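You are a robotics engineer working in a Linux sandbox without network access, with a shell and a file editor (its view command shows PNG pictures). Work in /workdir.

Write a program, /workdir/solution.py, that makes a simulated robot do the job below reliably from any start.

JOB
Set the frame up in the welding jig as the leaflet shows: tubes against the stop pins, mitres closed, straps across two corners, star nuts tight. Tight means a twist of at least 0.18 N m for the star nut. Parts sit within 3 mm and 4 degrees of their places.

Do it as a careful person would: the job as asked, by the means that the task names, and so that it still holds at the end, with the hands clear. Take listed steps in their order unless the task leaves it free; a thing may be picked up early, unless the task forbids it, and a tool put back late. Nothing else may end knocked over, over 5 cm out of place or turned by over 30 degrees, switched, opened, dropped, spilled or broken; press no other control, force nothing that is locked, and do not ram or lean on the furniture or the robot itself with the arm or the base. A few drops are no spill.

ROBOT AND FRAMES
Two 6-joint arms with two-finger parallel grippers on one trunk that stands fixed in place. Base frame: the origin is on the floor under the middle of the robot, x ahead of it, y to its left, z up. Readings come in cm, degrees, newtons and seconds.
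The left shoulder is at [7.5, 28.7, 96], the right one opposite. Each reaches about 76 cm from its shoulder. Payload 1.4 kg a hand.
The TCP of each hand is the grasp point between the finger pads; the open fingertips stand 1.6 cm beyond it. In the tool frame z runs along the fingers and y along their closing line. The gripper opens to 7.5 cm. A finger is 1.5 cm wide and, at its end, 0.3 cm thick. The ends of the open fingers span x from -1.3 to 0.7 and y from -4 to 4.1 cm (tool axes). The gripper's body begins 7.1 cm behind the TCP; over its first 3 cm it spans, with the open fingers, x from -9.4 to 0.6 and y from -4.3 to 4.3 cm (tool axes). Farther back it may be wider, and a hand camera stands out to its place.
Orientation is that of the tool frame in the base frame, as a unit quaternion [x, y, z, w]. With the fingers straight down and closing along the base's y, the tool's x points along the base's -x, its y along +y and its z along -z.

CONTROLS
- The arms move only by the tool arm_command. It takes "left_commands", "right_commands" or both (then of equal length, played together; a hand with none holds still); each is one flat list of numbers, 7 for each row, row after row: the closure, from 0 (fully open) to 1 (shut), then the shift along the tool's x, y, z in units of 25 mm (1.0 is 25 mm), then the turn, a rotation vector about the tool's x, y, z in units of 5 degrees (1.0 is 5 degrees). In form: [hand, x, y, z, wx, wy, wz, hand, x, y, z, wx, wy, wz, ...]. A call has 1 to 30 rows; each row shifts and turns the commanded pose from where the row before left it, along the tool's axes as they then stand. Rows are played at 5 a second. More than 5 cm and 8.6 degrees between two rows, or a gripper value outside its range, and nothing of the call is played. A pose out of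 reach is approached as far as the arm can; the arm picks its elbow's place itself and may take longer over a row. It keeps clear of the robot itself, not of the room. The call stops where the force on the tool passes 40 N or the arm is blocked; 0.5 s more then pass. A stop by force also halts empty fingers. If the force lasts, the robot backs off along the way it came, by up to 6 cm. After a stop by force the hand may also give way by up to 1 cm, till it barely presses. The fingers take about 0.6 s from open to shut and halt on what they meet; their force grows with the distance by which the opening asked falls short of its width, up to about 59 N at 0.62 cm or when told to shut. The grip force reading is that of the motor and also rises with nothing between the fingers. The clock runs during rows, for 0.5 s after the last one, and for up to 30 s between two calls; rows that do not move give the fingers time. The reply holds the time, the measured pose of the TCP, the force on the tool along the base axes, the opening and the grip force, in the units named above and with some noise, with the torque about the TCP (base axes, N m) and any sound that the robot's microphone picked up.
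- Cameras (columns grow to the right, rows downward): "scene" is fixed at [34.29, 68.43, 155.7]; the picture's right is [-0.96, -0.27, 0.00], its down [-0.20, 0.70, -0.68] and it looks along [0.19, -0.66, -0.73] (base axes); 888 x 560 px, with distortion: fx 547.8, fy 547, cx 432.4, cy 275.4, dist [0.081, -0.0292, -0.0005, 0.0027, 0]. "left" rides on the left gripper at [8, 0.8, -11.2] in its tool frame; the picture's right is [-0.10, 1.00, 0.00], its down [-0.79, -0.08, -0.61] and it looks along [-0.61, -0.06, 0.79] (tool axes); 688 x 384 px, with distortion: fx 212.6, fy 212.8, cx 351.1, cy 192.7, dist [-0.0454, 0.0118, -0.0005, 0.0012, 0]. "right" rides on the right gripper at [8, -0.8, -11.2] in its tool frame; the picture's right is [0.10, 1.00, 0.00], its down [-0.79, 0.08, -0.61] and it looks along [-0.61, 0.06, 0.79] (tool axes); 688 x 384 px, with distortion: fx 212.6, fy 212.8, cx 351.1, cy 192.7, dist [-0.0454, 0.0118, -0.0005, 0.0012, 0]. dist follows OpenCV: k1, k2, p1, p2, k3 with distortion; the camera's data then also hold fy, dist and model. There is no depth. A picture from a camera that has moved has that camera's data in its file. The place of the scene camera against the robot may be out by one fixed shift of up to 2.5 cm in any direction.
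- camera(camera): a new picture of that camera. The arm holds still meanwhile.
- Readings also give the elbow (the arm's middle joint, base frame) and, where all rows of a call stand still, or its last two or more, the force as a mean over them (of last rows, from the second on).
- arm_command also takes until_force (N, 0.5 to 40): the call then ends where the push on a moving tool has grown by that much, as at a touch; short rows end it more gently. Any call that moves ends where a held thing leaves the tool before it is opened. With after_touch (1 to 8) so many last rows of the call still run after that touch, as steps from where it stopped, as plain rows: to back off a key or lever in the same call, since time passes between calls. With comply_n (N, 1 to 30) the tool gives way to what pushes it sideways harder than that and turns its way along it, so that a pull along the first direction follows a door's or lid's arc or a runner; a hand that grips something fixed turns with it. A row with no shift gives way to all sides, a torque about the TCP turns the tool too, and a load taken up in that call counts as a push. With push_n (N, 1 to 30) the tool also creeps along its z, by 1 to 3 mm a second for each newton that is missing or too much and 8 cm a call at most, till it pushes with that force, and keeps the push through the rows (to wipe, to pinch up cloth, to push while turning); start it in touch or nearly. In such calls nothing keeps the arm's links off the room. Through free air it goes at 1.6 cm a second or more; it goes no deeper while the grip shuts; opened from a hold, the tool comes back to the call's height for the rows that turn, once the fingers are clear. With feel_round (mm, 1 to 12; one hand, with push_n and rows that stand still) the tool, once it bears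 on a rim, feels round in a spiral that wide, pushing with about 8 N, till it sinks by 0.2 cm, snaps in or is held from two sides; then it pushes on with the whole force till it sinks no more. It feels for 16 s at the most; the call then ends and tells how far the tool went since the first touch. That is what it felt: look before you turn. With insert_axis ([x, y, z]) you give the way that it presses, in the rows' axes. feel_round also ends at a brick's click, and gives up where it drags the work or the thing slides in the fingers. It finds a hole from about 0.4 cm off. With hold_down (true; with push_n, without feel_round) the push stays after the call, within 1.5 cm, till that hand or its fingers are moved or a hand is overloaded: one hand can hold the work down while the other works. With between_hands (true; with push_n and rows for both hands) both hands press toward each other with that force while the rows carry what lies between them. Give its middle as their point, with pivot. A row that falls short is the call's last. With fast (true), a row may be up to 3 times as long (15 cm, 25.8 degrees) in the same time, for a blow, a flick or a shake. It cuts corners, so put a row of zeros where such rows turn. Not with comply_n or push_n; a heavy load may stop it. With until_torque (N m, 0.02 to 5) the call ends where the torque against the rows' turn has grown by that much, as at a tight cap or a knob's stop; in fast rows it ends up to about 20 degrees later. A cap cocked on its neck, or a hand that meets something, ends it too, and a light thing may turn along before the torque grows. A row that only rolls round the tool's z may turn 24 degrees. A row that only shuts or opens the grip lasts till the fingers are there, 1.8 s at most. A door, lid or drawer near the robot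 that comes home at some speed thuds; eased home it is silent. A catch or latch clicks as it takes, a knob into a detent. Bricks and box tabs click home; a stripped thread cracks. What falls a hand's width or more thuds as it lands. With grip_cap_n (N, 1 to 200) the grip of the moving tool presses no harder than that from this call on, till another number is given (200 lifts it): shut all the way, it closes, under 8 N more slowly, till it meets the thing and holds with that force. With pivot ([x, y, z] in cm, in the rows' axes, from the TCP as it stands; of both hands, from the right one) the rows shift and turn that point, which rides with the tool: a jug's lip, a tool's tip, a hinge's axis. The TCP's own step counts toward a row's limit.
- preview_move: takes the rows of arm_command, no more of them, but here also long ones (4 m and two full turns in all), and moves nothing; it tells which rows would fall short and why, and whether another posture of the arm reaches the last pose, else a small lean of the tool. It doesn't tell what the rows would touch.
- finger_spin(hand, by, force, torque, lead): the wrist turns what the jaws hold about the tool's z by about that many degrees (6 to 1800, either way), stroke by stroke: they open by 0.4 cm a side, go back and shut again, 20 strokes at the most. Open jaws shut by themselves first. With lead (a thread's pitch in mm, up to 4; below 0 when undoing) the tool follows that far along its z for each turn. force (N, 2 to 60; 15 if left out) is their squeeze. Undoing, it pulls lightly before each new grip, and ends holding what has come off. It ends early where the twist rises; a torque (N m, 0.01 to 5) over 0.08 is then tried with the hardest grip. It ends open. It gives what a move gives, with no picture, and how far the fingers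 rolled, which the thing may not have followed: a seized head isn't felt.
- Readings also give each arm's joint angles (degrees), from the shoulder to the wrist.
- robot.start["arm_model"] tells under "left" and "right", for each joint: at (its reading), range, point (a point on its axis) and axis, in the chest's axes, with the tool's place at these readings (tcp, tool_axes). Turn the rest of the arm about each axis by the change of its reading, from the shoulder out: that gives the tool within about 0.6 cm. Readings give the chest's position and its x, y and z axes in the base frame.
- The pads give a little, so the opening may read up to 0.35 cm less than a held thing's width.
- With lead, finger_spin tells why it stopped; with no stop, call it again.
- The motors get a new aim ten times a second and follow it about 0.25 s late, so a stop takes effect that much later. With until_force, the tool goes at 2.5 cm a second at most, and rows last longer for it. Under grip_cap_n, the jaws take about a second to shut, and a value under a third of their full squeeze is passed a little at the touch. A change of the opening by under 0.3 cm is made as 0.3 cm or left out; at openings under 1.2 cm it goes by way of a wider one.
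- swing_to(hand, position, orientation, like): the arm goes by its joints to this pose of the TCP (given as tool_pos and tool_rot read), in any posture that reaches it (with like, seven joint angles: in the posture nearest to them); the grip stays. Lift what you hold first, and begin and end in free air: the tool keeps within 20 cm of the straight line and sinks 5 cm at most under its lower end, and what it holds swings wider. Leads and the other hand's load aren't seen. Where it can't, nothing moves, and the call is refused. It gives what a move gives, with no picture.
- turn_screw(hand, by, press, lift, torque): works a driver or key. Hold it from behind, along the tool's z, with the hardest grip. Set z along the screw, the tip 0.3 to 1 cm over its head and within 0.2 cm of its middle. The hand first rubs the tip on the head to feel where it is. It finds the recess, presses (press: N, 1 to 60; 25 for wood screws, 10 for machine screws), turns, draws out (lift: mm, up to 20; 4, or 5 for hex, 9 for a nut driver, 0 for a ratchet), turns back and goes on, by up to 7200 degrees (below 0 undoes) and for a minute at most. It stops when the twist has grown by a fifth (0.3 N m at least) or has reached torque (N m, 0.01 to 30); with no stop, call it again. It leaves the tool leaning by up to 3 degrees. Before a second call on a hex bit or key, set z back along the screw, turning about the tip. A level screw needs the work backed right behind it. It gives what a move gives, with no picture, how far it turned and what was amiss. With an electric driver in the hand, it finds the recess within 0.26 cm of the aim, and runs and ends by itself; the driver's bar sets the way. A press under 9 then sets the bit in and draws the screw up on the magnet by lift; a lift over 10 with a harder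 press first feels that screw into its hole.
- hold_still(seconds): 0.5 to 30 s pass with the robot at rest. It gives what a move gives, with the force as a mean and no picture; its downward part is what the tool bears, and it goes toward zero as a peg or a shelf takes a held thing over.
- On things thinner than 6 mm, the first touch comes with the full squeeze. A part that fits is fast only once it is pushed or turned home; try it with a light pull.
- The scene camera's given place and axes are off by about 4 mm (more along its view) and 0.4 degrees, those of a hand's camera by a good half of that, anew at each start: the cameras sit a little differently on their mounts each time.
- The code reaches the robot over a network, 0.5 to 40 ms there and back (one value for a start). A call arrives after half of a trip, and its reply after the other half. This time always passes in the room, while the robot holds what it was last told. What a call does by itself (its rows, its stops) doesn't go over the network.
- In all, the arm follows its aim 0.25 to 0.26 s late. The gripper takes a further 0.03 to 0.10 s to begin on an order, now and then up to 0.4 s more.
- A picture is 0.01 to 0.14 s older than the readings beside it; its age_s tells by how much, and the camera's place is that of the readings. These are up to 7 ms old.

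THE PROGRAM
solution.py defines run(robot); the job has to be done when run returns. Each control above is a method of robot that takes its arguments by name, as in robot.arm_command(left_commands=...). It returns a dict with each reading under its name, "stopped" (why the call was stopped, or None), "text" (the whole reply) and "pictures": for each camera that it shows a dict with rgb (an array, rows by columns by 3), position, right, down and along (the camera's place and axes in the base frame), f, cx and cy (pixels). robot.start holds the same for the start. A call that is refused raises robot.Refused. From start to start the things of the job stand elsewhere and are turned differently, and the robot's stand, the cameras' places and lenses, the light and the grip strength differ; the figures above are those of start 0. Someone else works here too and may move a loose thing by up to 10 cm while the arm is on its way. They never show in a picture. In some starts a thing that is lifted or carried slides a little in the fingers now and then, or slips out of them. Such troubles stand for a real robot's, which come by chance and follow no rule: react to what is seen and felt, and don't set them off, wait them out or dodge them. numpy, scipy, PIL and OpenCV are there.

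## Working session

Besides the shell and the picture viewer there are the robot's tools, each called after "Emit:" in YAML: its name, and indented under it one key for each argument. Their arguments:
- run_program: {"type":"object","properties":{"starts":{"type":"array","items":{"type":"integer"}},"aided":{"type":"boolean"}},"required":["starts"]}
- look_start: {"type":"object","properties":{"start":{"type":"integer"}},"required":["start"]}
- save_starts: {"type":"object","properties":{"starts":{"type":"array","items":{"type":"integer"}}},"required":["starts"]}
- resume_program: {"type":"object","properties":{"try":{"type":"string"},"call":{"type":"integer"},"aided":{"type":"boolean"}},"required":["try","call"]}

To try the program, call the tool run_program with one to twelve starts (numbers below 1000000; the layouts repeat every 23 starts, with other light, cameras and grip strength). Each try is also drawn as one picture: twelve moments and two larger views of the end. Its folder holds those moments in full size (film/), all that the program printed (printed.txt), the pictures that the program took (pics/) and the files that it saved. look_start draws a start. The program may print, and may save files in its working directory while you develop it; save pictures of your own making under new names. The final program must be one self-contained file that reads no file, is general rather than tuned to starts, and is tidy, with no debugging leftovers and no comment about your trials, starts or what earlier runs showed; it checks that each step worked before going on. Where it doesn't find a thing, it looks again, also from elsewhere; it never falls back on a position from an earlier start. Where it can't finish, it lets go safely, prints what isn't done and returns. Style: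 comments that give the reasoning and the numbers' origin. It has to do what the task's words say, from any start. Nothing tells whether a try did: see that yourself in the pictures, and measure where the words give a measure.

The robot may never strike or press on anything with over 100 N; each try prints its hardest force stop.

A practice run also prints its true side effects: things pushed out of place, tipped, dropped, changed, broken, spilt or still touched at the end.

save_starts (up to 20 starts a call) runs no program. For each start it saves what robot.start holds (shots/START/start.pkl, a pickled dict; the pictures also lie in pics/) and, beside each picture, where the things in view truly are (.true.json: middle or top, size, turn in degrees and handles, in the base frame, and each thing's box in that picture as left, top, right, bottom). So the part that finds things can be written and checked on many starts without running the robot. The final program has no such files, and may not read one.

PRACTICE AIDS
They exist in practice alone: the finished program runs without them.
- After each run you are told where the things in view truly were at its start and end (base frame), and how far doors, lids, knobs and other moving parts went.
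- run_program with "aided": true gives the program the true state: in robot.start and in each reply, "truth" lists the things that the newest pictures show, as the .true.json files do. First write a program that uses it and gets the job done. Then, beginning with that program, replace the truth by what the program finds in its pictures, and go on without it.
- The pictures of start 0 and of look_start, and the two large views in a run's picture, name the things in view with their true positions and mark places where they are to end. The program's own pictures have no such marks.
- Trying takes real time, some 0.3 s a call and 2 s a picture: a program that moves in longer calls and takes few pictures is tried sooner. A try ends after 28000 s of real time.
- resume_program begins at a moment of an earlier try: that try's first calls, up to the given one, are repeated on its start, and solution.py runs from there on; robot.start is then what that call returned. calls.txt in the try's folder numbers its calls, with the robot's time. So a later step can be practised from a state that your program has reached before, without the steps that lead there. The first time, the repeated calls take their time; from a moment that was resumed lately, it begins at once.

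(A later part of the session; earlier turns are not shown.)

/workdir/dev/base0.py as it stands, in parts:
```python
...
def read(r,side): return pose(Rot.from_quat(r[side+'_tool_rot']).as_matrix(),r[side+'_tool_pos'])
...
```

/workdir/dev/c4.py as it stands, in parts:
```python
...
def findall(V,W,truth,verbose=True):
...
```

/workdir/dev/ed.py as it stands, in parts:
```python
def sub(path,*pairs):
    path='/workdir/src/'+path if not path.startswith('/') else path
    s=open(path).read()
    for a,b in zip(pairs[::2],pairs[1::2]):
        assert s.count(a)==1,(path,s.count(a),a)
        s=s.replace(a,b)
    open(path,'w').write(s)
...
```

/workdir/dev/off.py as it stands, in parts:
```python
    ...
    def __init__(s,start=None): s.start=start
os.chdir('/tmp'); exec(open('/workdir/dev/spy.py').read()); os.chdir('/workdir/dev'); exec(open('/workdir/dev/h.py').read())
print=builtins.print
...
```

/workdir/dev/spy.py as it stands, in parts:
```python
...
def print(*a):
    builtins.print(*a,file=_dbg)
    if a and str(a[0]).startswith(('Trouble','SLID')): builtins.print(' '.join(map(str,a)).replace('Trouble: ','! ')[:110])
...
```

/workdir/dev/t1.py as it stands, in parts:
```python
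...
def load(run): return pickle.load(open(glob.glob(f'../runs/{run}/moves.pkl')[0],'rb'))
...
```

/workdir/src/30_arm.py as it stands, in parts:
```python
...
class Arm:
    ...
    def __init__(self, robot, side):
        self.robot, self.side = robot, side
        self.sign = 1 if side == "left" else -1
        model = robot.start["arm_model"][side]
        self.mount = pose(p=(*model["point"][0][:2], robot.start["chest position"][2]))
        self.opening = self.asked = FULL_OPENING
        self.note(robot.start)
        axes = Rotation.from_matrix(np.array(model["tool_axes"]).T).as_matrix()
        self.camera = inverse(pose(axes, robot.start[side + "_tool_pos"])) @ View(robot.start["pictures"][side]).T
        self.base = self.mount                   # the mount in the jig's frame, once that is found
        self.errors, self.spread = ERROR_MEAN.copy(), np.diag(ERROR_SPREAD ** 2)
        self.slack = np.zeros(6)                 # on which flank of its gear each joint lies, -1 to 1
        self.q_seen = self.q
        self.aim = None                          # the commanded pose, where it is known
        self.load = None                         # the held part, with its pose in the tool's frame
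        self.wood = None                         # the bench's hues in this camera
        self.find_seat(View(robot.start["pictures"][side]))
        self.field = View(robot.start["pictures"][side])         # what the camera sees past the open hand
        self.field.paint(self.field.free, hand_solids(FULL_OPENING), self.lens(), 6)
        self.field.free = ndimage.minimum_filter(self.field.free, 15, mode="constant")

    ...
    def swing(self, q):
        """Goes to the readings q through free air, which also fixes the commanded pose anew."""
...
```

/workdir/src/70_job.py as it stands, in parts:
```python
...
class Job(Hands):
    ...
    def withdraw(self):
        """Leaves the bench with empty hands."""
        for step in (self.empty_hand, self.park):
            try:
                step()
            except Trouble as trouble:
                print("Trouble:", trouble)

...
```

Emit:
run_program:
  starts: [114,116,121,122,123,101,102,103]

```text
start 114: the program ran to its end; ended at 1243 s after 607 calls; force stops 0; side effects: none; picture: runs/048_start114/film.png
truly, at the start (base frame, cm): red stop pin middle [50.1, -9.5, 75.2], turned -46.0 degrees; red stop pin middle [58.5, -15.5, 76.7], turned -90.0 degrees; red stop pin middle [68.9, -20.0, 76.2], turned 89.0 degrees; red stop pin middle [66.1, -26.5, 76.2], turned -120.0 degrees; long mitred tube middle [71.1, 27.4, 75.0], turned 64.0 degrees; long mitred tube middle [57.3, 37.8, 75.0], turned -71.0 degrees; short mitred tube middle [41.4, 42.6, 75.0], turned -80.0 degrees; short mitred tube middle [43.2, 29.6, 75.0], turned 35.0 degrees; corner strap middle [42.1, -7.8, 74.5], turned 137.0 degrees; corner strap middle [53.1, -14.4, 74.5], turned -92.0 degrees; star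 nut middle [56.2, -33.3, 75.0], turned 39.0 degrees; star nut middle [37.9, -17.8, 75.0], turned -4.0 degrees
truly, at the end (base frame, cm): red stop pin middle [53.5, 23.0, 76.8], turned 25.0 degrees; red stop pin middle [43.5, 3.0, 76.8], turned 165.0 degrees; red stop pin middle [48.5, 23.0, 76.8], turned 14.0 degrees; red stop pin middle [43.5, 18.0, 76.8], turned -76.0 degrees; long mitred tube middle [56.2, 10.6, 77.6], turned 90.0 degrees; long mitred tube middle [45.8, 10.6, 77.6], turned -90.0 degrees; short mitred tube middle [51.1, 20.8, 77.6], turned -180.0 degrees; short mitred tube middle [51.0, 0.3, 77.6], turned 0.0 degrees; corner strap middle [48.6, 18.1, 79.1], turned 45.0 degrees; corner strap middle [53.5, 3.1, 79.1], turned -135.0 degrees; star nut middle [53.5, 3.0, 80.6], turned 76.0 degrees; star nut middle [48.5, 18.0, 80.6], turned -145.0 degrees
END [607 1243s cpu61] troubles 0 undone 0 [] 390 MB

start 116: the program ran to its end; ended at 1259 s after 591 calls; force stops 0; side effects: none; picture: runs/048_start116/film.png
truly, at the start (base frame, cm): red stop pin middle [55.7, -13.8, 75.2], turned -1.0 degrees; red stop pin middle [59.6, -24.7, 76.7], turned -89.0 degrees; red stop pin middle [59.7, -29.8, 76.7], turned -89.0 degrees; red stop pin middle [50.9, -40.3, 76.2], turned 140.0 degrees; long mitred tube middle [65.3, 36.1, 75.0], turned 82.0 degrees; long mitred tube middle [59.4, 36.8, 75.0], turned -94.0 degrees; short mitred tube middle [46.2, 49.3, 75.0], turned -7.0 degrees; short mitred tube middle [39.4, 25.3, 75.0], turned -178.0 degrees; corner strap middle [39.1, -12.5, 74.5], turned -115.0 degrees; corner strap middle [45.9, -20.5, 74.5], turned -85.0 degrees; star nut middle [35.2, -28.8, 75.0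], turned 136.0 degrees; star nut middle [44.6, -29.7, 75.0], turned 123.0 degrees
truly, at the end (base frame, cm): red stop pin middle [48.5, 18.0, 76.8], turned -49.0 degrees; red stop pin middle [53.5, 18.0, 76.8], turned -31.0 degrees; red stop pin middle [43.5, 13.0, 76.8], turned -28.0 degrees; red stop pin middle [43.5, -2.0, 76.8], turned 142.0 degrees; long mitred tube middle [56.2, 5.6, 77.6], turned 90.0 degrees; long mitred tube middle [45.8, 5.6, 77.6], turned -90.0 degrees; short mitred tube middle [50.9, -4.7, 77.6], turned 0.0 degrees; short mitred tube middle [51.1, 15.8, 77.6], turned -179.0 degrees; corner strap middle [48.5, 13.0, 79.1], turned -135.0 degrees; corner strap middle [53.4, -2.0, 79.1], turned -135.0 degrees; star nut middle [48.5, 13.0, 80.6], turned -70.0 degrees; star nut middle [53.5, -2.0, 80.6], turned -76.0 degrees
! the strap is not where it should be
END [591 1259s cpu58] troubles 1 undone 0 [] 391 MB

start 121: the program ran to its end; ended at 1085 s after 514 calls; force stops 0; side effects: none; picture: runs/048_start121/film.png
truly, at the start (base frame, cm): red stop pin middle [59.5, 3.7, 75.2], turned -117.0 degrees; red stop pin middle [61.5, -0.1, 75.2], turned 83.0 degrees; red stop pin middle [65.2, -0.4, 76.2], turned -84.0 degrees; red stop pin middle [63.0, -8.8, 76.2], turned 169.0 degrees; long mitred tube middle [56.8, 51.0, 75.0], turned -101.0 degrees; long mitred tube middle [49.4, 53.4, 75.0], turned -86.0 degrees; short mitred tube middle [38.6, 56.3, 75.0], turned 25.0 degrees; short mitred tube middle [40.8, 43.2, 75.0], turned 138.0 degrees; corner strap middle [38.0, -8.1, 74.5], turned -118.0 degrees; corner strap middle [47.7, -3.4, 74.5], turned -86.0 degrees; star nut middle [32.8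, -18.5, 75.0], turned -44.0 degrees; star nut middle [41.1, -16.7, 75.0], turned -98.0 degrees; stop pin holder middle [53.5, -8.1, 75.2], turned -90.0 degrees; large gear wheel middle [47.5, -72.2, 74.8], turned -90.0 degrees
truly, at the end (base frame, cm): red stop pin middle [43.5, 33.0, 76.8], turned -33.0 degrees; red stop pin middle [38.5, 28.0, 76.8], turned -4.0 degrees; red stop pin middle [48.5, 33.0, 76.8], turned -27.0 degrees; red stop pin middle [38.5, 13.0, 76.8], turned 154.0 degrees; long mitred tube middle [51.2, 20.7, 77.6], turned 90.0 degrees; long mitred tube middle [40.8, 20.6, 77.6], turned -90.0 degrees; short mitred tube middle [46.0, 10.4, 77.6], turned 0.0 degrees; short mitred tube middle [46.0, 30.8, 77.6], turned -180.0 degrees; corner strap middle [43.6, 28.0, 79.1], turned -135.0 degrees; corner strap middle [48.5, 13.0, 79.1], turned 45.0 degrees; star nut middle [43.5, 28.0, 80.6], turned -64.0 degrees; star nut middle [48.5, 13.0, 80.6], turned -99.0 degrees; large gear wheel middle [47.5, -72.2, 74.8], turned -90.0 degrees
! the long tube is not where it should be
END [514 1085s cpu62] troubles 1 undone 0 [] 390 MB

start 122: the program ran to its end; ended at 1242 s after 583 calls; force stops 0; side effects: none; picture: runs/048_start122/film.png
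truly, at the start (base frame, cm): red stop pin middle [57.5, 3.8, 76.2], turned -141.0 degrees; red stop pin middle [70.5, -4.0, 76.2], turned -48.0 degrees; red stop pin middle [53.8, -9.5, 76.2], turned -91.0 degrees; red stop pin middle [51.9, -20.3, 76.2], turned -54.0 degrees; long mitred tube middle [63.3, 48.2, 75.0], turned -69.0 degrees; long mitred tube middle [52.7, 52.8, 75.0], turned -90.0 degrees; short mitred tube middle [40.4, 57.4, 75.0], turned -123.0 degrees; short mitred tube middle [35.8, 43.5, 75.0], turned 27.0 degrees; corner strap middle [43.9, 0.0, 74.5], turned 58.0 degrees; corner strap middle [51.3, 1.8, 74.5], turned -90.0 degrees; star nut middle [43.7, -23.2, 75.0], turned -139.0 degrees; star nut middle [45.4, -16.2, 75.0], turned -47.0 degrees
truly, at the end (base frame, cm): red stop pin middle [53.5, 33.0, 76.8], turned -146.0 degrees; red stop pin middle [43.5, 28.0, 76.8], turned -48.0 degrees; red stop pin middle [43.5, 13.0, 76.8], turned -61.0 degrees; red stop pin middle [48.5, 33.0, 76.8], turned -10.0 degrees; long mitred tube middle [56.2, 20.5, 77.6], turned 91.0 degrees; long mitred tube middle [45.9, 20.5, 77.6], turned -90.0 degrees; short mitred tube middle [51.1, 30.8, 77.6], turned -180.0 degrees; short mitred tube middle [51.0, 10.4, 77.6], turned 0.0 degrees; corner strap middle [48.5, 28.0, 79.1], turned 45.0 degrees; corner strap middle [53.5, 13.0, 79.1], turned 45.0 degrees; star nut middle [53.5, 13.0, 80.6], turned 118.0 degrees; star nut middle [48.5, 28.0, 80.6], turned 161.0 degrees; large gear wheel middle [52.5, -72.2, 74.8], turned -90.0 degrees
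! the left arm was stopped in row 6 (left hand): the held thing left the tool; the commanded pose is now the m
END [583 1242s cpu61] troubles 1 undone 0 [] 391 MB

start 123: the program ran to its end; ended at 1312 s after 616 calls; force stops 0; side effects: none; picture: runs/048_start123/film.png
truly, at the start (base frame, cm): red stop pin middle [53.4, -12.8, 75.2], turned 174.0 degrees; red stop pin middle [52.3, -17.8, 75.2], turned -65.0 degrees; red stop pin middle [69.4, -27.1, 76.2], turned -146.0 degrees; red stop pin middle [65.8, -37.8, 76.2], turned 124.0 degrees; long mitred tube middle [63.1, 32.3, 75.0], turned -93.0 degrees; long mitred tube middle [57.6, 38.2, 75.0], turned -95.0 degrees; short mitred tube middle [42.4, 50.5, 75.0], turned -107.0 degrees; short mitred tube middle [40.5, 23.5, 75.0], turned -164.0 degrees; corner strap middle [37.5, -13.3, 74.5], turned -31.0 degrees; corner strap middle [47.9, -13.4, 74.5], turned -85.0 degrees; star nut middle [40.3, -22.0, 75.0], turned 78.0 degrees; star nut middle [51.5, -29.3, 75.0], turned 121.0 degrees
truly, at the end (base frame, cm): red stop pin middle [48.5, 18.0, 76.8], turned -145.0 degrees; red stop pin middle [43.5, -2.0, 76.8], turned 124.0 degrees; red stop pin middle [53.5, 18.0, 76.8], turned 72.0 degrees; red stop pin middle [43.5, 13.0, 76.8], turned 154.0 degrees; long mitred tube middle [56.3, 5.6, 77.6], turned 90.0 degrees; long mitred tube middle [45.8, 5.5, 77.6], turned -90.0 degrees; short mitred tube middle [51.1, 15.8, 77.6], turned -180.0 degrees; short mitred tube middle [51.0, -4.8, 77.6], turned 0.0 degrees; corner strap middle [48.6, 13.1, 79.1], turned 45.0 degrees; corner strap middle [53.5, -1.9, 79.1], turned -135.0 degrees; star nut middle [48.5,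 13.0, 80.6], turned -84.0 degrees; star nut middle [53.5, -2.0, 80.6], turned 16.0 degrees
! the right arm was stopped in row 6 (right hand): the held thing left the tool; the commanded pose is now the
! the stop pin is not where it should be
END [616 1312s cpu69] troubles 2 undone 0 [] 390 MB

start 101: the program ran to its end; ended at 1097 s after 505 calls; force stops 0; side effects: none; picture: runs/048_start101/film.png
truly, at the start (base frame, cm): red stop pin middle [63.3, 11.2, 76.2], turned -65.0 degrees; red stop pin middle [53.5, -5.5, 76.7], turned -90.0 degrees; red stop pin middle [45.7, -15.6, 76.2], turned -108.0 degrees; red stop pin middle [69.4, -15.9, 76.2], turned -55.0 degrees; long mitred tube middle [66.2, 49.6, 75.0], turned -81.0 degrees; long mitred tube middle [54.5, 54.3, 75.0], turned -74.0 degrees; short mitred tube middle [42.6, 56.4, 75.0], turned -108.0 degrees; short mitred tube middle [43.3, 38.4, 75.0], turned -166.0 degrees; corner strap middle [37.2, -5.4, 74.5], turned -118.0 degrees; corner strap middle [44.9, -0.2, 74.5], turned -91.0 degrees; star nut middle [46.4, -9.5, 75.0], turned 29.0 degrees; star nut middle [44.4, -27.1, 75.0], turned 49.0 degrees; large gear wheel middle [47.5, -72.2, 74.8], turned -90.0 degrees
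truly, at the end (base frame, cm): red stop pin middle [43.5, 33.0, 76.8], turned -34.0 degrees; red stop pin middle [48.5, 33.0, 76.8], turned -32.0 degrees; red stop pin middle [38.5, 13.0, 76.8], turned 87.0 degrees; red stop pin middle [38.5, 28.0, 76.8], turned -55.0 degrees; long mitred tube middle [51.2, 20.5, 77.6], turned 90.0 degrees; long mitred tube middle [40.8, 20.5, 77.6], turned -90.0 degrees; short mitred tube middle [46.1, 30.8, 77.6], turned 180.0 degrees; corner strap middle [43.5, 28.0, 79.1], turned 45.0 degrees; star nut middle [43.5, 28.0, 80.6], turned 13.0 degrees; large gear wheel middle [47.5, -72.2, 74.8], turned -90.0 degrees
END [505 1097s cpu57] troubles 0 undone 0 [] 389 MB

start 102: the program ran to its end; ended at 1215 s after 595 calls; force stops 0; side effects: none; picture: runs/048_start102/film.png
truly, at the start (base frame, cm): red stop pin middle [54.0, -5.9, 76.2], turned -158.0 degrees; red stop pin middle [62.2, -11.7, 76.2], turned 108.0 degrees; red stop pin middle [47.0, -13.9, 76.2], turned -56.0 degrees; red stop pin middle [68.6, -20.1, 76.2], turned -103.0 degrees; long mitred tube middle [67.4, 38.9, 75.0], turned 77.0 degrees; long mitred tube middle [57.4, 41.5, 75.0], turned -106.0 degrees; short mitred tube middle [48.0, 46.2, 75.0], turned 77.0 degrees; short mitred tube middle [34.7, 31.6, 75.0], turned -2.0 degrees; corner strap middle [38.0, -19.5, 74.5], turned -145.0 degrees; corner strap middle [35.0, -3.7, 74.5], turned -86.0 degrees; star nut middle [37.3, -33.0, 75.0], turned 53.0 degrees; star nut middle [44.8, -33.4, 75.0], turned -165.0 degrees; stop pin holder middle [53.5, -18.1, 75.2], turned -90.0 degrees
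truly, at the end (base frame, cm): red stop pin middle [38.5, 3.0, 76.8], turned 53.0 degrees; red stop pin middle [38.5, 18.0, 76.8], turned 139.0 degrees; red stop pin middle [43.5, 23.0, 76.8], turned -121.0 degrees; red stop pin middle [48.5, 23.0, 76.8], turned -105.0 degrees; long mitred tube middle [51.3, 10.5, 77.6], turned 90.0 degrees; long mitred tube middle [40.8, 10.5, 77.6], turned -90.0 degrees; short mitred tube middle [46.1, 20.8, 77.6], turned -180.0 degrees; short mitred tube middle [45.8, 0.2, 77.6], turned 0.0 degrees; corner strap middle [43.5, 17.9, 79.1], turned 45.0 degrees; corner strap middle [48.5, 3.0, 79.1], turned -135.0 degrees; star nut middle [43.5, 18.0, 80.6], turned 37.0 degrees; star nut middle [48.5, 3.0, 80.6], turned 49.0 degrees
! the stop pin is not where it should be
END [595 1215s cpu58] troubles 1 undone 0 [] 390 MB

start 103: the program ran to its end; ended at 1063 s after 507 calls; force stops 0; side effects: none; picture: runs/048_start103/film.png
truly, at the start (base frame, cm): red stop pin middle [59.4, 9.4, 76.2], turned 171.0 degrees; red stop pin middle [62.9, 0.2, 76.2], turned -164.0 degrees; red stop pin middle [48.5, -5.7, 76.7], turned -90.0 degrees; red stop pin middle [58.2, -7.8, 76.2], turned -78.0 degrees; long mitred tube middle [59.6, 54.1, 75.0], turned 155.0 degrees; long mitred tube middle [45.4, 52.0, 75.0], turned -92.0 degrees; short mitred tube middle [30.9, 61.6, 75.0], turned 170.0 degrees; short mitred tube middle [35.6, 48.6, 75.0], turned -62.0 degrees; corner strap middle [30.0, 8.2, 74.5], turned 27.0 degrees; corner strap middle [40.9, 0.0, 74.5], turned -99.0 degrees; star nut middle [28.9, -6.3, 75.0], turned -148.0 degrees; star nut middle [42.0, -10.7, 75.0], turned 4.0 degrees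; large gear wheel middle [42.5, -67.2, 74.8], turned -90.0 degrees; long gear shaft middle [51.5, -67.8, 78.3], turned -90.0 degrees; stop pin holder middle [48.5, -3.1, 75.2], turned -90.0 degrees
truly, at the end (base frame, cm): red stop pin middle [43.5, 38.0, 76.8], turned -123.0 degrees; red stop pin middle [33.5, 18.0, 76.8], turned -62.0 degrees; long mitred tube middle [46.4, 25.7, 77.6], turned 90.0 degrees; long mitred tube middle [35.7, 25.5, 77.6], turned -90.0 degrees; short mitred tube middle [41.1, 15.2, 77.6], turned 0.0 degrees; short mitred tube middle [41.0, 35.6, 77.6], turned -180.0 degrees; corner strap middle [43.5, 18.0, 79.1], turned -135.0 degrees; star nut middle [43.5, 18.0, 80.6], turned 173.0 degrees; large gear wheel middle [42.5, -67.2, 74.8], turned -90.0 degrees; large gear wheel middle [42.5, -76.7, 74.8], turned -90.0 degrees; long gear shaft middle [51.5, -67.8, 78.3], turned -90.0 degrees; short gear shaft middle [51.5, -73.0, 77.5], turned -90.0 degrees; shaft holder middle [51.5, -73.0, 75.2], turned -90.0 degrees
END [507 1063s cpu45] troubles 0 undone 0 [] 390 MB
```

View /workdir/runs/048_start103/film.png

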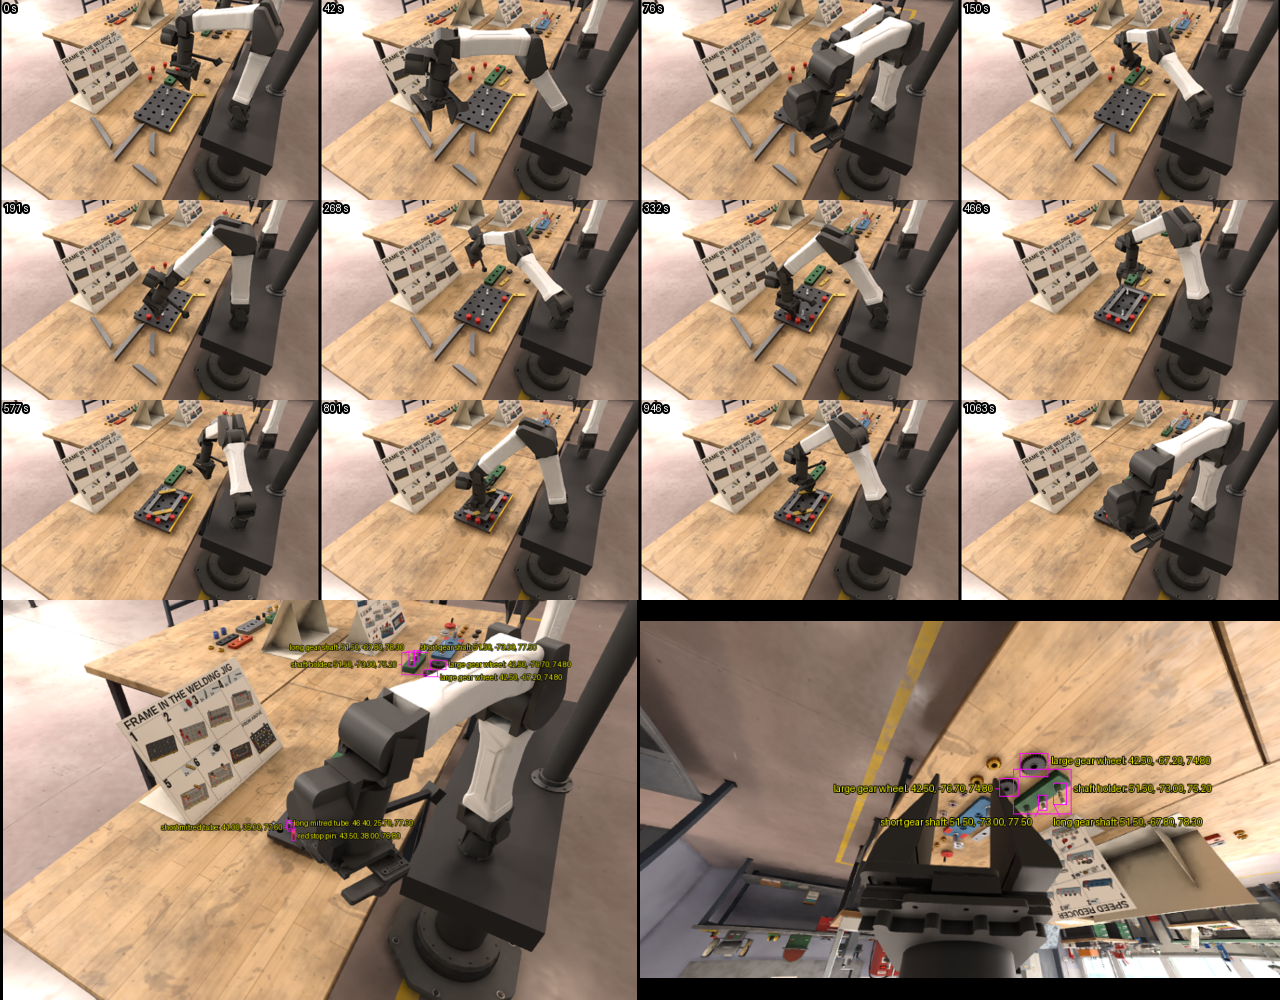

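```bash
cd /workdir; python3 - <<'E'
import re,glob,collections
for d in sorted(glob.glob('runs/048_*')):
    t=open(d+'/dbg.txt').read()
    legs=t.split('LEG ')[1:]
    print(d[-8:],len(legs),'pecks',[(l.count('peck'),l.count('rub')) for l in legs if l.count('peck')>1 or l.count('rub')],'twists',[x for x in re.findall(r'resists \d+ ([\d.]+)',t) if float(x)>0.45])
E
```

```text
start101 16 pecks [] twists ['0.52', '0.57']
start102 18 pecks [(1, 1), (2, 2), (1, 1)] twists ['0.52', '0.51']
start103 14 pecks [(1, 1)] twists ['0.49', '0.48']
start114 17 pecks [(1, 1), (2, 2)] twists ['0.49', '0.53']
start116 16 pecks [(1, 1), (2, 1)] twists ['0.49', '0.49']
start121 16 pecks [(1, 1), (1, 1), (1, 1)] twists ['0.61', '0.48']
start122 19 pecks [(1, 1), (1, 1)] twists ['0.48', '0.47']
start123 17 pecks [(1, 1), (5, 5)] twists ['0.49', '0.58']
```

```bash
cd /workdir/dev; cat > /tmp/e.py <<'E'
import sys; sys.path.insert(0,'/workdir/dev')
from ed import *
sub('30_arm.py','''        self.q_seen = self.q
        self.aim = None  ''','''        self.q_seen = self.home = self.q
        self.aim = None  ''')
sub('70_job.py','''        """Leaves the bench with empty hands."""
        for step in (self.empty_hand, self.park):
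''','''        """Takes the empty hands back to where they began."""
        for step in (self.empty_hand, self.park, lambda: [arm.swing(arm.home) for arm in self.arms]):
''')
E
python3 /tmp/e.py; cp -r ../src /tmp/src_048; python3 - <<'E'
import pickle
for k in range(0,23,3):
    s=pickle.load(open(f'/workdir/shots/{k}/start.pkl','rb')); print(s['left_joint angles'],s['right_joint angles'],s['left_tool_pos'])
E
./build.sh dev/h.py dev/j.py dev/inj.py
```

```text
[41.7, 12.4, 0.0, 83.6, 83.6, 89.4, 41.5] [-39.9, 4.5, 0.0, 92.7, 82.3, 90.4, -39.6] [26.02, 8.03, 101.15]
[31.6, 16.2, 0.0, 85.1, 78.5, 89.4, 31.2] [-30.5, 5.3, 0.0, 90.9, 83.3, 90.9, -30.2] [31.05, 11.74, 98.43]
[10.2, 5.2, 0.0, 98.4, 76.4, 89.8, 10.1] [-19.8, 6.3, 0.0, 97.9, 76.3, 90.7, -19.8] [30.76, 24.72, 98.37]
[14.1, 10.6, 0.0, 86.1, 83.2, 89.5, 13.8] [-20.0, 6.2, 0.0, 98.1, 76.3, 90.6, -19.8] [32.51, 22.08, 101.01]
[24.2, 4.4, 0.0, 90.2, 85.1, 89.8, 24.1] [-28.4, 5.0, 0.0, 99.4, 75.6, 90.6, -28.2] [28.07, 18.06, 102.3]
[-11.8, 4.9, 0.0, 98.7, 76.2, 90.6, -12.4] [47.8, 24.6, 0.0, 73.7, 81.5, 89.3, 47.4] [30.47, 36.27, 98.32]
[28.2, 10.4, 0.0, 92.5, 77.1, 89.4, 28.0] [28.2, 10.3, 0.0, 92.5, 76.7, 89.4, 27.8] [29.74, 14.73, 98.37]
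[27.2, 8.7, 0.0, 94.2, 76.3, 90.2, 27.0] [-30.0, 5.4, 0.0, 91.4, 83.1, 90.9, -29.7] [29.72, 15.62, 98.37]
```

Emit:
run_program:
  starts: [104,105,106,107,108,109]
  aided: true

```text
start 104: the program ran to its end; ended at 1165 s after 602 calls; force stops 0; side effects: none; picture: runs/049_start104/film.png
truly, at the start (base frame, cm): red stop pin middle [59.0, 0.5, 76.2], turned 118.0 degrees; red stop pin middle [63.3, -5.4, 76.2], turned -112.0 degrees; red stop pin middle [63.0, -11.2, 76.2], turned 98.0 degrees; red stop pin middle [66.2, -23.8, 76.2], turned 144.0 degrees; long mitred tube middle [65.0, 35.1, 75.0], turned -70.0 degrees; long mitred tube middle [53.0, 40.2, 75.0], turned -95.0 degrees; short mitred tube middle [38.7, 45.5, 75.0], turned 15.0 degrees; short mitred tube middle [39.2, 34.7, 75.0], turned -77.0 degrees; corner strap middle [31.6, -10.9, 74.5], turned -71.0 degrees; corner strap middle [38.2, -9.8, 74.5], turned -96.0 degrees; star nut middle [46.1, -7.7, 75.0], turned -19.0 degrees; star nut middle [35.4, -20.9, 75.0], turned -72.0 degrees; stop pin holder middle [53.5, -18.1, 75.2], turned -90.0 degrees
truly, at the end (base frame, cm): red stop pin middle [43.5, 23.0, 76.8], turned 26.0 degrees; red stop pin middle [48.5, 23.0, 76.8], turned -9.0 degrees; red stop pin middle [38.5, 18.0, 76.8], turned 113.0 degrees; red stop pin middle [38.5, 3.0, 76.8], turned 144.0 degrees; long mitred tube middle [51.3, 10.6, 77.6], turned 90.0 degrees; long mitred tube middle [40.8, 10.5, 77.6], turned -90.0 degrees; short mitred tube middle [45.9, 0.4, 77.6], turned 1.0 degrees; short mitred tube middle [46.0, 20.8, 77.6], turned -179.0 degrees; corner strap middle [43.5, 18.1, 79.1], turned 45.0 degrees; corner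 strap middle [48.4, 3.0, 79.1], turned -135.0 degrees; star nut middle [47.3, -9.3, 75.0], turned -2.0 degrees; star nut middle [35.4, -20.9, 75.0], turned -72.0 degrees; stop pin holder middle [53.5, -18.1, 75.2], turned -90.0 degrees
! INJ stop pin row 7/21 z9
! INJ short tube row 2/27 z6
! INJ long tube row 3/21 z9
! INJ short tube row 5/24 z7
! INJ strap row 7/14 z11
SHOVE [457 826s cpu57] star nut [ 3. -7.  3.] [-1. -0. -0.]
! no finger gets at the star nut
SHOVE [467 847s cpu59] star nut [ 3. -7.  3.] [-1. -0. -0.]
! no finger gets at the star nut
SHOVE [479 882s cpu62] star nut [ 3. -7.  3.] [-1. -0. -0.]
! no finger gets at the star nut
SHOVE [489 904s cpu64] star nut [ 3. -7.  3.] [-1. -0. -0.]
! no finger gets at the star nut
SHOVE [499 923s cpu66] star nut [ 3. -7.  3.] [-1. -0. -0.]
! no finger gets at the star nut
SHOVE [510 950s cpu68] star nut [ 3. -7.  3.] [-1. -0. -0.]
! no finger gets at the star nut
SHOVE [521 977s cpu70] star nut [ 3. -7.  3.] [-1. -0. -0.]
! no finger gets at the star nut
SHOVE [532 1004s cpu72] star nut [ 3. -7.  3.] [-1. -0. -0.]
! no finger gets at the star nut
SHOVE [543 1029s cpu75] star nut [ 3. -7.  3.] [-1. -0. -0.]
! no finger gets at the star nut
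SHOVE [554 1058s cpu77] star nut [ 3. -7.  3.] [-1. -0. -0.]
! no finger gets at the star nut
SHOVE [564 1079s cpu79] star nut [ 3. -7.  3.] [-1. -0. -0.]
! no finger gets at the star nut
SHOVE [574 1099s cpu81] star nut [ 3. -7.  3.] [-1. -0. -0.]
! no finger gets at the star nut
SHOVE [583 1115s cpu83] star nut [ 3. -7.  3.] [-1. -0. -0.]
! no finger gets at the star nut
SHOVE [595 1147s cpu85] star nut [ 3. -7.  3.] [-1. -0. -0.]
! no finger gets at the star nut
END [602 1164s cpu86] troubles 19 undone 2 ['left star nut', 'right star nut'] 389 MB

start 105: the program ran to its end; ended at 1812 s after 792 calls; force stops 0; side effects: none; picture: runs/049_start105/film.png
truly, at the start (base frame, cm): red stop pin middle [48.7, -7.0, 75.2], turned 106.0 degrees; red stop pin middle [57.6, -11.2, 76.7], turned -74.0 degrees; red stop pin middle [59.0, -16.1, 76.7], turned -74.0 degrees; red stop pin middle [66.8, -28.0, 76.2], turned -1.0 degrees; long mitred tube middle [63.0, 37.1, 75.0], turned 132.0 degrees; long mitred tube middle [50.8, 42.2, 75.0], turned -90.0 degrees; short mitred tube middle [43.4, 47.4, 75.0], turned -92.0 degrees; short mitred tube middle [38.4, 37.5, 75.0], turned 8.0 degrees; corner strap middle [32.3, -6.5, 74.5], turned 131.0 degrees; corner strap middle [42.3, -4.7, 74.5], turned -77.0 degrees; star nut middle [31.4, -21.7, 75.0], turned -110.0 degrees; star nut middle [42.3, -15.4, 75.0], turned -28.0 degrees
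truly, at the end (base frame, cm): red stop pin middle [38.5, 23.0, 76.8], turned -177.0 degrees; red stop pin middle [48.5, 28.0, 76.8], turned -34.0 degrees; red stop pin middle [38.5, 8.0, 76.8], turned -178.0 degrees; red stop pin middle [43.5, 28.0, 76.8], turned -2.0 degrees; long mitred tube middle [51.2, 15.6, 77.6], turned 90.0 degrees; long mitred tube middle [40.8, 15.6, 77.6], turned 90.0 degrees; short mitred tube middle [46.0, 25.7, 77.6], turned -179.0 degrees; short mitred tube middle [46.0, 5.3, 77.6], turned 1.0 degrees; corner strap middle [43.5, 23.0, 79.1], turned -135.0 degrees; corner strap middle [48.5, 8.0, 79.1], turned 45.0 degrees; star nut middle [43.5, 23.0, 80.6], turned -121.0 degrees; star nut middle [48.5, 8.0, 80.6], turned -29.0 degrees
! the stop pin is not where it should be
! INJ long tube row 11/19 z10
SHOVE [228 455s cpu38] long tube [2. 2. 4.] [ 0.  -0.8 -0.5]
TOPPLE [269 576s cpu59]
! INJ long tube row 5/51 z12
! INJ star nut row 3/20 z4
! the star nut is not where it should be
! the star nut is not where it should be
SHOVE [470 922s cpu82] star nut [ 2. -6.  3.] [-0.6 -0.1  0.8]
! no finger gets at the star nut
SHOVE [483 958s cpu84] star nut [ 2. -6.  3.] [-0.6 -0.1  0.8]
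! no finger gets at the star nut
SHOVE [495 986s cpu86] star nut [ 2. -6.  3.] [-0.6 -0.1  0.8]
! no finger gets at the star nut
SHOVE [507 1018s cpu88] star nut [ 2. -6.  3.] [-0.6 -0.1  0.8]
! no finger gets at the star nut
SHOVE [519 1047s cpu90] star nut [ 2. -6.  3.] [-0.6 -0.1  0.8]
! no finger gets at the star nut
SHOVE [531 1074s cpu92] star nut [ 2. -6.  3.] [-0.6 -0.1  0.8]
! no finger gets at the star nut
SHOVE [544 1105s cpu95] star nut [ 2. -6.  3.] [-0.6 -0.1  0.8]
! no finger gets at the star nut
! the star nut is not where it should be
! the star nut is not where it should be
! the star nut is not where it should be
! the star nut is not where it should be
END [792 1812s cpu123] troubles 18 undone 0 [] 397 MB

start 106: the program ran to its end; ended at 1391 s after 674 calls; force stops 0; side effects: none; picture: runs/049_start106/film.png
truly, at the start (base frame, cm): red stop pin middle [60.6, 1.0, 76.2], turned 146.0 degrees; red stop pin middle [62.7, -5.8, 76.2], turned 168.0 degrees; red stop pin middle [67.6, -4.4, 76.2], turned 150.0 degrees; red stop pin middle [56.2, -25.9, 76.2], turned -32.0 degrees; long mitred tube middle [55.6, 45.8, 75.0], turned -82.0 degrees; long mitred tube middle [49.4, 50.3, 75.0], turned -90.0 degrees; short mitred tube middle [35.3, 59.7, 75.0], turned -22.0 degrees; short mitred tube middle [38.9, 46.7, 75.0], turned -93.0 degrees; corner strap middle [37.2, -1.2, 74.5], turned -63.0 degrees; corner strap middle [45.8, -0.5, 74.5], turned -98.0 degrees; star nut middle [46.4, -22.8, 75.0], turned 108.0 degrees; star nut middle [42.3, -11.5, 75.0], turned -67.0 degrees; stop pin holder middle [53.5, -8.1, 75.2], turned -90.0 degrees; large gear wheel middle [47.5, -72.2, 74.8], turned -90.0 degrees
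truly, at the end (base frame, cm): red stop pin middle [48.5, 33.0, 76.8], turned 172.0 degrees; red stop pin middle [38.5, 13.0, 76.8], turned 139.0 degrees; red stop pin middle [43.5, 33.0, 76.8], turned -89.0 degrees; red stop pin middle [38.5, 28.0, 76.8], turned -41.0 degrees; long mitred tube middle [51.3, 20.6, 77.6], turned 91.0 degrees; long mitred tube middle [40.7, 20.4, 77.6], turned -90.0 degrees; short mitred tube middle [46.1, 30.7, 77.6], turned -179.0 degrees; short mitred tube middle [46.0, 10.2, 77.6], turned 0.0 degrees; corner strap middle [48.5, 13.1, 79.1], turned 45.0 degrees; corner strap middle [43.4, 27.9, 79.1], turned -135.0 degrees; star nut middle [46.4, -22.8, 75.0], turned 108.0 degrees; star nut middle [34.9, 28.4, 75.9], turned -93.0 degrees; stop pin holder middle [53.5, -8.2, 75.2], turned -90.0 degrees; large gear wheel middle [47.5, -72.2, 74.8], turned -90.0 degrees
! INJ stop pin row 5/21 z8
! INJ stop pin row 6/17 z9
! the left arm was stopped in row 9 (left hand): the held thing left the tool; the commanded pose is now the m
! the stop pin is not where it should be
! INJ short tube row 12/36 z6
! INJ short tube row 4/25 z6
! the short tube does not come to rest where it should
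! INJ strap row 5/27 z8
! INJ star nut row 8/20 z10
SHOVE [553 1068s cpu65] star nut [-0.  7.  3.] [-0.4 -0.5  0.8]
! the star nut is not where it should be
! the star nut is not where it should be
SHOVE [593 1181s cpu78] star nut [-4. -9.  3.] [-0.8  0.1  0.6]
! no finger gets at the star nut
SHOVE [604 1209s cpu80] star nut [-4. -9.  3.] [-0.8  0.1  0.6]
! no finger gets at the star nut
SHOVE [615 1234s cpu82] star nut [-4. -9.  3.] [-0.8  0.1  0.6]
! no finger gets at the star nut
SHOVE [625 1259s cpu84] star nut [-4. -9.  3.] [-0.8  0.1  0.6]
! no finger gets at the star nut
SHOVE [636 1285s cpu86] star nut [-4. -9.  3.] [-0.8  0.1  0.6]
! no finger gets at the star nut
SHOVE [649 1320s cpu90] star nut [5. 2. 5.] [-1.   0.1  0. ]
! the star nut is not where it should be
END [674 1391s cpu96] troubles 19 undone 2 ['left star nut', 'right star nut'] 390 MB

start 107: the program ran to its end; ended at 1501 s after 727 calls; force stops 0; side effects: none; picture: runs/049_start107/film.png
truly, at the start (base frame, cm): red stop pin middle [59.5, 13.5, 76.2], turned -176.0 degrees; red stop pin middle [48.3, -3.3, 76.7], turned -92.0 degrees; red stop pin middle [48.1, -8.5, 76.7], turned -92.0 degrees; red stop pin middle [59.5, 0.7, 76.2], turned 59.0 degrees; long mitred tube middle [61.1, 53.7, 75.0], turned -62.0 degrees; long mitred tube middle [47.2, 59.1, 75.0], turned -94.0 degrees; short mitred tube middle [33.6, 64.5, 75.0], turned -95.0 degrees; short mitred tube middle [31.3, 47.6, 75.0], turned -121.0 degrees; corner strap middle [29.9, 7.2, 74.5], turned 54.0 degrees; corner strap middle [39.8, -2.2, 74.5], turned -100.0 degrees; star nut middle [30.1, -9.9, 75.0], turned 83.0 degrees; star nut middle [39.4, -13.0, 75.0], turned -34.0 degrees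; large gear wheel middle [42.5, -67.2, 74.8], turned -90.0 degrees; stop pin holder middle [48.2, -5.9, 75.2], turned -92.0 degrees; long gear shaft middle [51.5, -67.8, 78.3], turned -90.0 degrees
truly, at the end (base frame, cm): red stop pin middle [38.5, 38.0, 76.8], turned -38.0 degrees; red stop pin middle [43.5, 38.0, 76.8], turned -169.0 degrees; red stop pin middle [33.5, 18.0, 76.8], turned 74.0 degrees; red stop pin middle [33.5, 33.0, 76.8], turned 134.0 degrees; long mitred tube middle [46.2, 25.6, 77.6], turned -90.0 degrees; long mitred tube middle [35.9, 25.5, 77.6], turned -90.0 degrees; short mitred tube middle [41.0, 35.8, 77.6], turned -180.0 degrees; short mitred tube middle [40.9, 15.2, 77.6], turned 0.0 degrees; corner strap middle [43.4, 18.0, 79.1], turned -135.0 degrees; corner strap middle [38.6, 33.0, 79.1], turned 45.0 degrees; star nut middle [38.5, 33.0, 80.6], turned 100.0 degrees; star nut middle [43.5, 18.0, 80.6], turned 179.0 degrees; large gear wheel middle [42.5, -67.2, 74.8], turned -90.0 degrees; stop pin holder middle [48.1, -5.9, 75.2], turned -91.0 degrees; long gear shaft middle [51.5, -67.8, 78.3], turned -90.0 degrees
! INJ short tube row 7/18 z9
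! INJ short tube row 11/23 z8
TOPPLE [204 390s cpu33]
! INJ long tube row 6/25 z9
! INJ long tube row 9/34 z11
! the long tube is not where it should be
SHOVE [329 607s cpu54] long tube [15. 22.  1.] [-0. -1.  0.]
TOPPLE [356 671s cpu59]
TOPPLE [380 716s cpu63]
TOPPLE [431 793s cpu70]
! INJ star nut row 4/38 z5
END [727 1501s cpu84] troubles 7 undone 0 [] 391 MB

start 108: the program ran to its end; ended at 1416 s after 727 calls; force stops 0; side effects: none; picture: runs/049_start108/film.png
truly, at the start (base frame, cm): red stop pin middle [54.7, -5.8, 76.2], turned -58.0 degrees; red stop pin middle [59.3, -14.4, 76.2], turned 40.0 degrees; red stop pin middle [72.6, -18.9, 76.2], turned 110.0 degrees; red stop pin middle [48.6, -31.0, 76.2], turned -145.0 degrees; long mitred tube middle [61.3, 38.1, 75.0], turned 126.0 degrees; long mitred tube middle [49.4, 37.9, 75.0], turned -94.0 degrees; short mitred tube middle [39.3, 53.5, 75.0], turned 122.0 degrees; short mitred tube middle [35.6, 33.8, 75.0], turned 31.0 degrees; corner strap middle [31.5, -6.2, 74.5], turned -111.0 degrees; corner strap middle [43.5, -10.5, 74.5], turned -59.0 degrees; star nut middle [33.9, -27.1, 75.0], turned 63.0 degrees; star nut middle [41.1, -26.1, 75.0], turned -111.0 degrees; stop pin holder middle [53.5, -18.1, 75.2], turned -90.0 degrees
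truly, at the end (base frame, cm): red stop pin middle [48.5, 23.0, 76.8], turned 11.0 degrees; red stop pin middle [38.5, 18.0, 76.8], turned 115.0 degrees; red stop pin middle [43.5, 23.0, 76.8], turned -161.0 degrees; red stop pin middle [38.5, 3.0, 76.8], turned -145.0 degrees; long mitred tube middle [51.4, 10.6, 77.6], turned 90.0 degrees; long mitred tube middle [40.9, 10.6, 77.6], turned -90.0 degrees; short mitred tube middle [46.0, 0.2, 77.6], turned 179.0 degrees; short mitred tube middle [46.1, 20.7, 77.6], turned -180.0 degrees; corner strap middle [43.6, 18.0, 79.1], turned 45.0 degrees; corner strap middle [48.4, 3.0, 79.1], turned -135.0 degrees; star nut middle [48.5, 3.0, 81.4], turned -3.0 degrees; star nut middle [47.9, -21.1, 75.0], turned -7.0 degrees; stop pin holder middle [53.5, -18.1, 75.2], turned -90.0 degrees
! INJ stop pin row 6/23 z9
SHOVE [131 252s cpu23] stop pin [ 11. -16.   1.] [ 0.  0. -1.]
SHOVE [146 291s cpu26] stop pin [ 20. -21.   1.] [ 0.  0. -1.]
SHOVE [162 330s cpu29] stop pin [ 20. -21.   1.] [-0. -0. -1.]
SHOVE [174 358s cpu32] stop pin [ 20. -20.   1.] [ 0.  0. -1.]
SHOVE [194 421s cpu36] stop pin [ 20. -21.   1.] [ 0.  0. -1.]
SHOVE [207 452s cpu39] stop pin [ 19. -21.   1.] [ 0.  0. -1.]
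SHOVE [220 487s cpu42] stop pin [ 17. -18.   1.] [ 0.  0. -1.]
! the right arm was stopped in row 6 (right hand): the held thing left the tool; the commanded pose is now the
! INJ short tube row 10/19 z11
! INJ short tube row 2/24 z8
! the left arm was stopped in row 6 (left hand): the held thing left the tool; the commanded pose is now the m
! the short tube is not where it should be
TOPPLE [493 983s cpu81]
! INJ star nut row 4/36 z5
! the star nut is not where it should be
! the star nut is not where it should be
! the star nut is not where it should be
! the star nut is not where it should be
SHOVE [721 1399s cpu121] star nut [  0. -13.   2.] [-0.9 -0.1  0.5]
! no finger gets at the star nut
END [727 1416s cpu122] troubles 19 undone 2 ['left star nut', 'right star nut'] 391 MB

start 109: the program ran to its end; ended at 1505 s after 722 calls; force stops 0; side effects: none; picture: runs/049_start109/film.png
truly, at the start (base frame, cm): red stop pin middle [64.8, -3.4, 76.2], turned -36.0 degrees; red stop pin middle [59.2, 2.1, 76.2], turned 3.0 degrees; red stop pin middle [60.7, -19.3, 76.2], turned -20.0 degrees; red stop pin middle [49.7, -24.8, 76.2], turned -131.0 degrees; long mitred tube middle [62.8, 55.6, 75.0], turned -147.0 degrees; long mitred tube middle [48.9, 49.0, 75.0], turned -87.0 degrees; short mitred tube middle [38.9, 60.7, 75.0], turned -112.0 degrees; short mitred tube middle [39.0, 42.5, 75.0], turned -6.0 degrees; corner strap middle [39.1, -0.6, 74.5], turned -36.0 degrees; corner strap middle [47.1, 1.9, 74.5], turned -81.0 degrees; star nut middle [34.1, -11.6, 75.0], turned -164.0 degrees; star nut middle [42.7, -8.6, 75.0], turned -104.0 degrees; large gear wheel middle [47.5, -72.2, 74.8], turned -90.0 degrees; stop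 pin holder middle [53.5, -8.1, 75.2], turned -90.0 degrees
truly, at the end (base frame, cm): red stop pin middle [48.5, 33.0, 76.8], turned 146.0 degrees; red stop pin middle [43.5, 33.0, 76.8], turned 127.0 degrees; red stop pin middle [38.5, 13.0, 76.8], turned -35.0 degrees; red stop pin middle [38.5, 28.0, 76.8], turned 17.0 degrees; long mitred tube middle [51.3, 20.7, 77.6], turned 90.0 degrees; long mitred tube middle [40.8, 20.5, 77.6], turned -90.0 degrees; short mitred tube middle [46.1, 30.8, 77.6], turned -179.0 degrees; short mitred tube middle [45.9, 10.3, 77.6], turned 0.0 degrees; corner strap middle [43.4, 28.0, 79.1], turned 45.0 degrees; corner strap middle [48.5, 13.0, 79.1], turned 45.0 degrees; star nut middle [43.5, 28.0, 81.4], turned 2.0 degrees; star nut middle [47.7, 0.4, 75.5], turned 112.0 degrees; large gear wheel middle [47.5, -72.2, 74.8], turned -90.0 degrees; stop pin holder middle [53.3, -8.2, 75.2], turned -88.0 degrees
! INJ stop pin row 8/19 z8
! the left arm was stopped in row 6 (left hand): the held thing left the tool; the commanded pose is now the m
! the left arm was stopped in row 6 (left hand): the held thing left the tool; the commanded pose is now the m
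! the fingers stand 0.0 cm apart, which does not fit a stop pin
! the left arm was stopped in row 6 (left hand): the held thing left the tool; the commanded pose is now the m
! INJ stop pin row 6/12 z5
SHOVE [283 649s cpu50] stop pin [ 12. -23.   1.] [-1. -0. -0.]
SHOVE [299 694s cpu53] stop pin [ 12. -24.   1.] [-1. -0. -0.]
SHOVE [318 752s cpu56] stop pin [ 12. -26.   1.] [-1. -0.  0.]
SHOVE [333 793s cpu60] stop pin [ 13. -24.   1.] [-1. -0.  0.]
! the left arm was stopped in row 6 (left hand): the held thing left the tool; the commanded pose is now the m
! INJ star nut row 10/17 z11
SHOVE [630 1258s cpu80] star nut [3. 6. 4.] [-0.9 -0.   0.5]
SHOVE [645 1295s cpu85] star nut [ 3. -3.  4.] [-1.  -0.   0.1]
! the star nut is not where it should be
SHOVE [678 1389s cpu95] star nut [24. 18.  4.] [-0.9  0.2  0.5]
! the star nut is not where it should be
! the star nut is not where it should be
! the star nut is not where it should be
END [722 1505s cpu108] troubles 19 undone 2 ['left star nut', 'right star nut'] 391 MB
```

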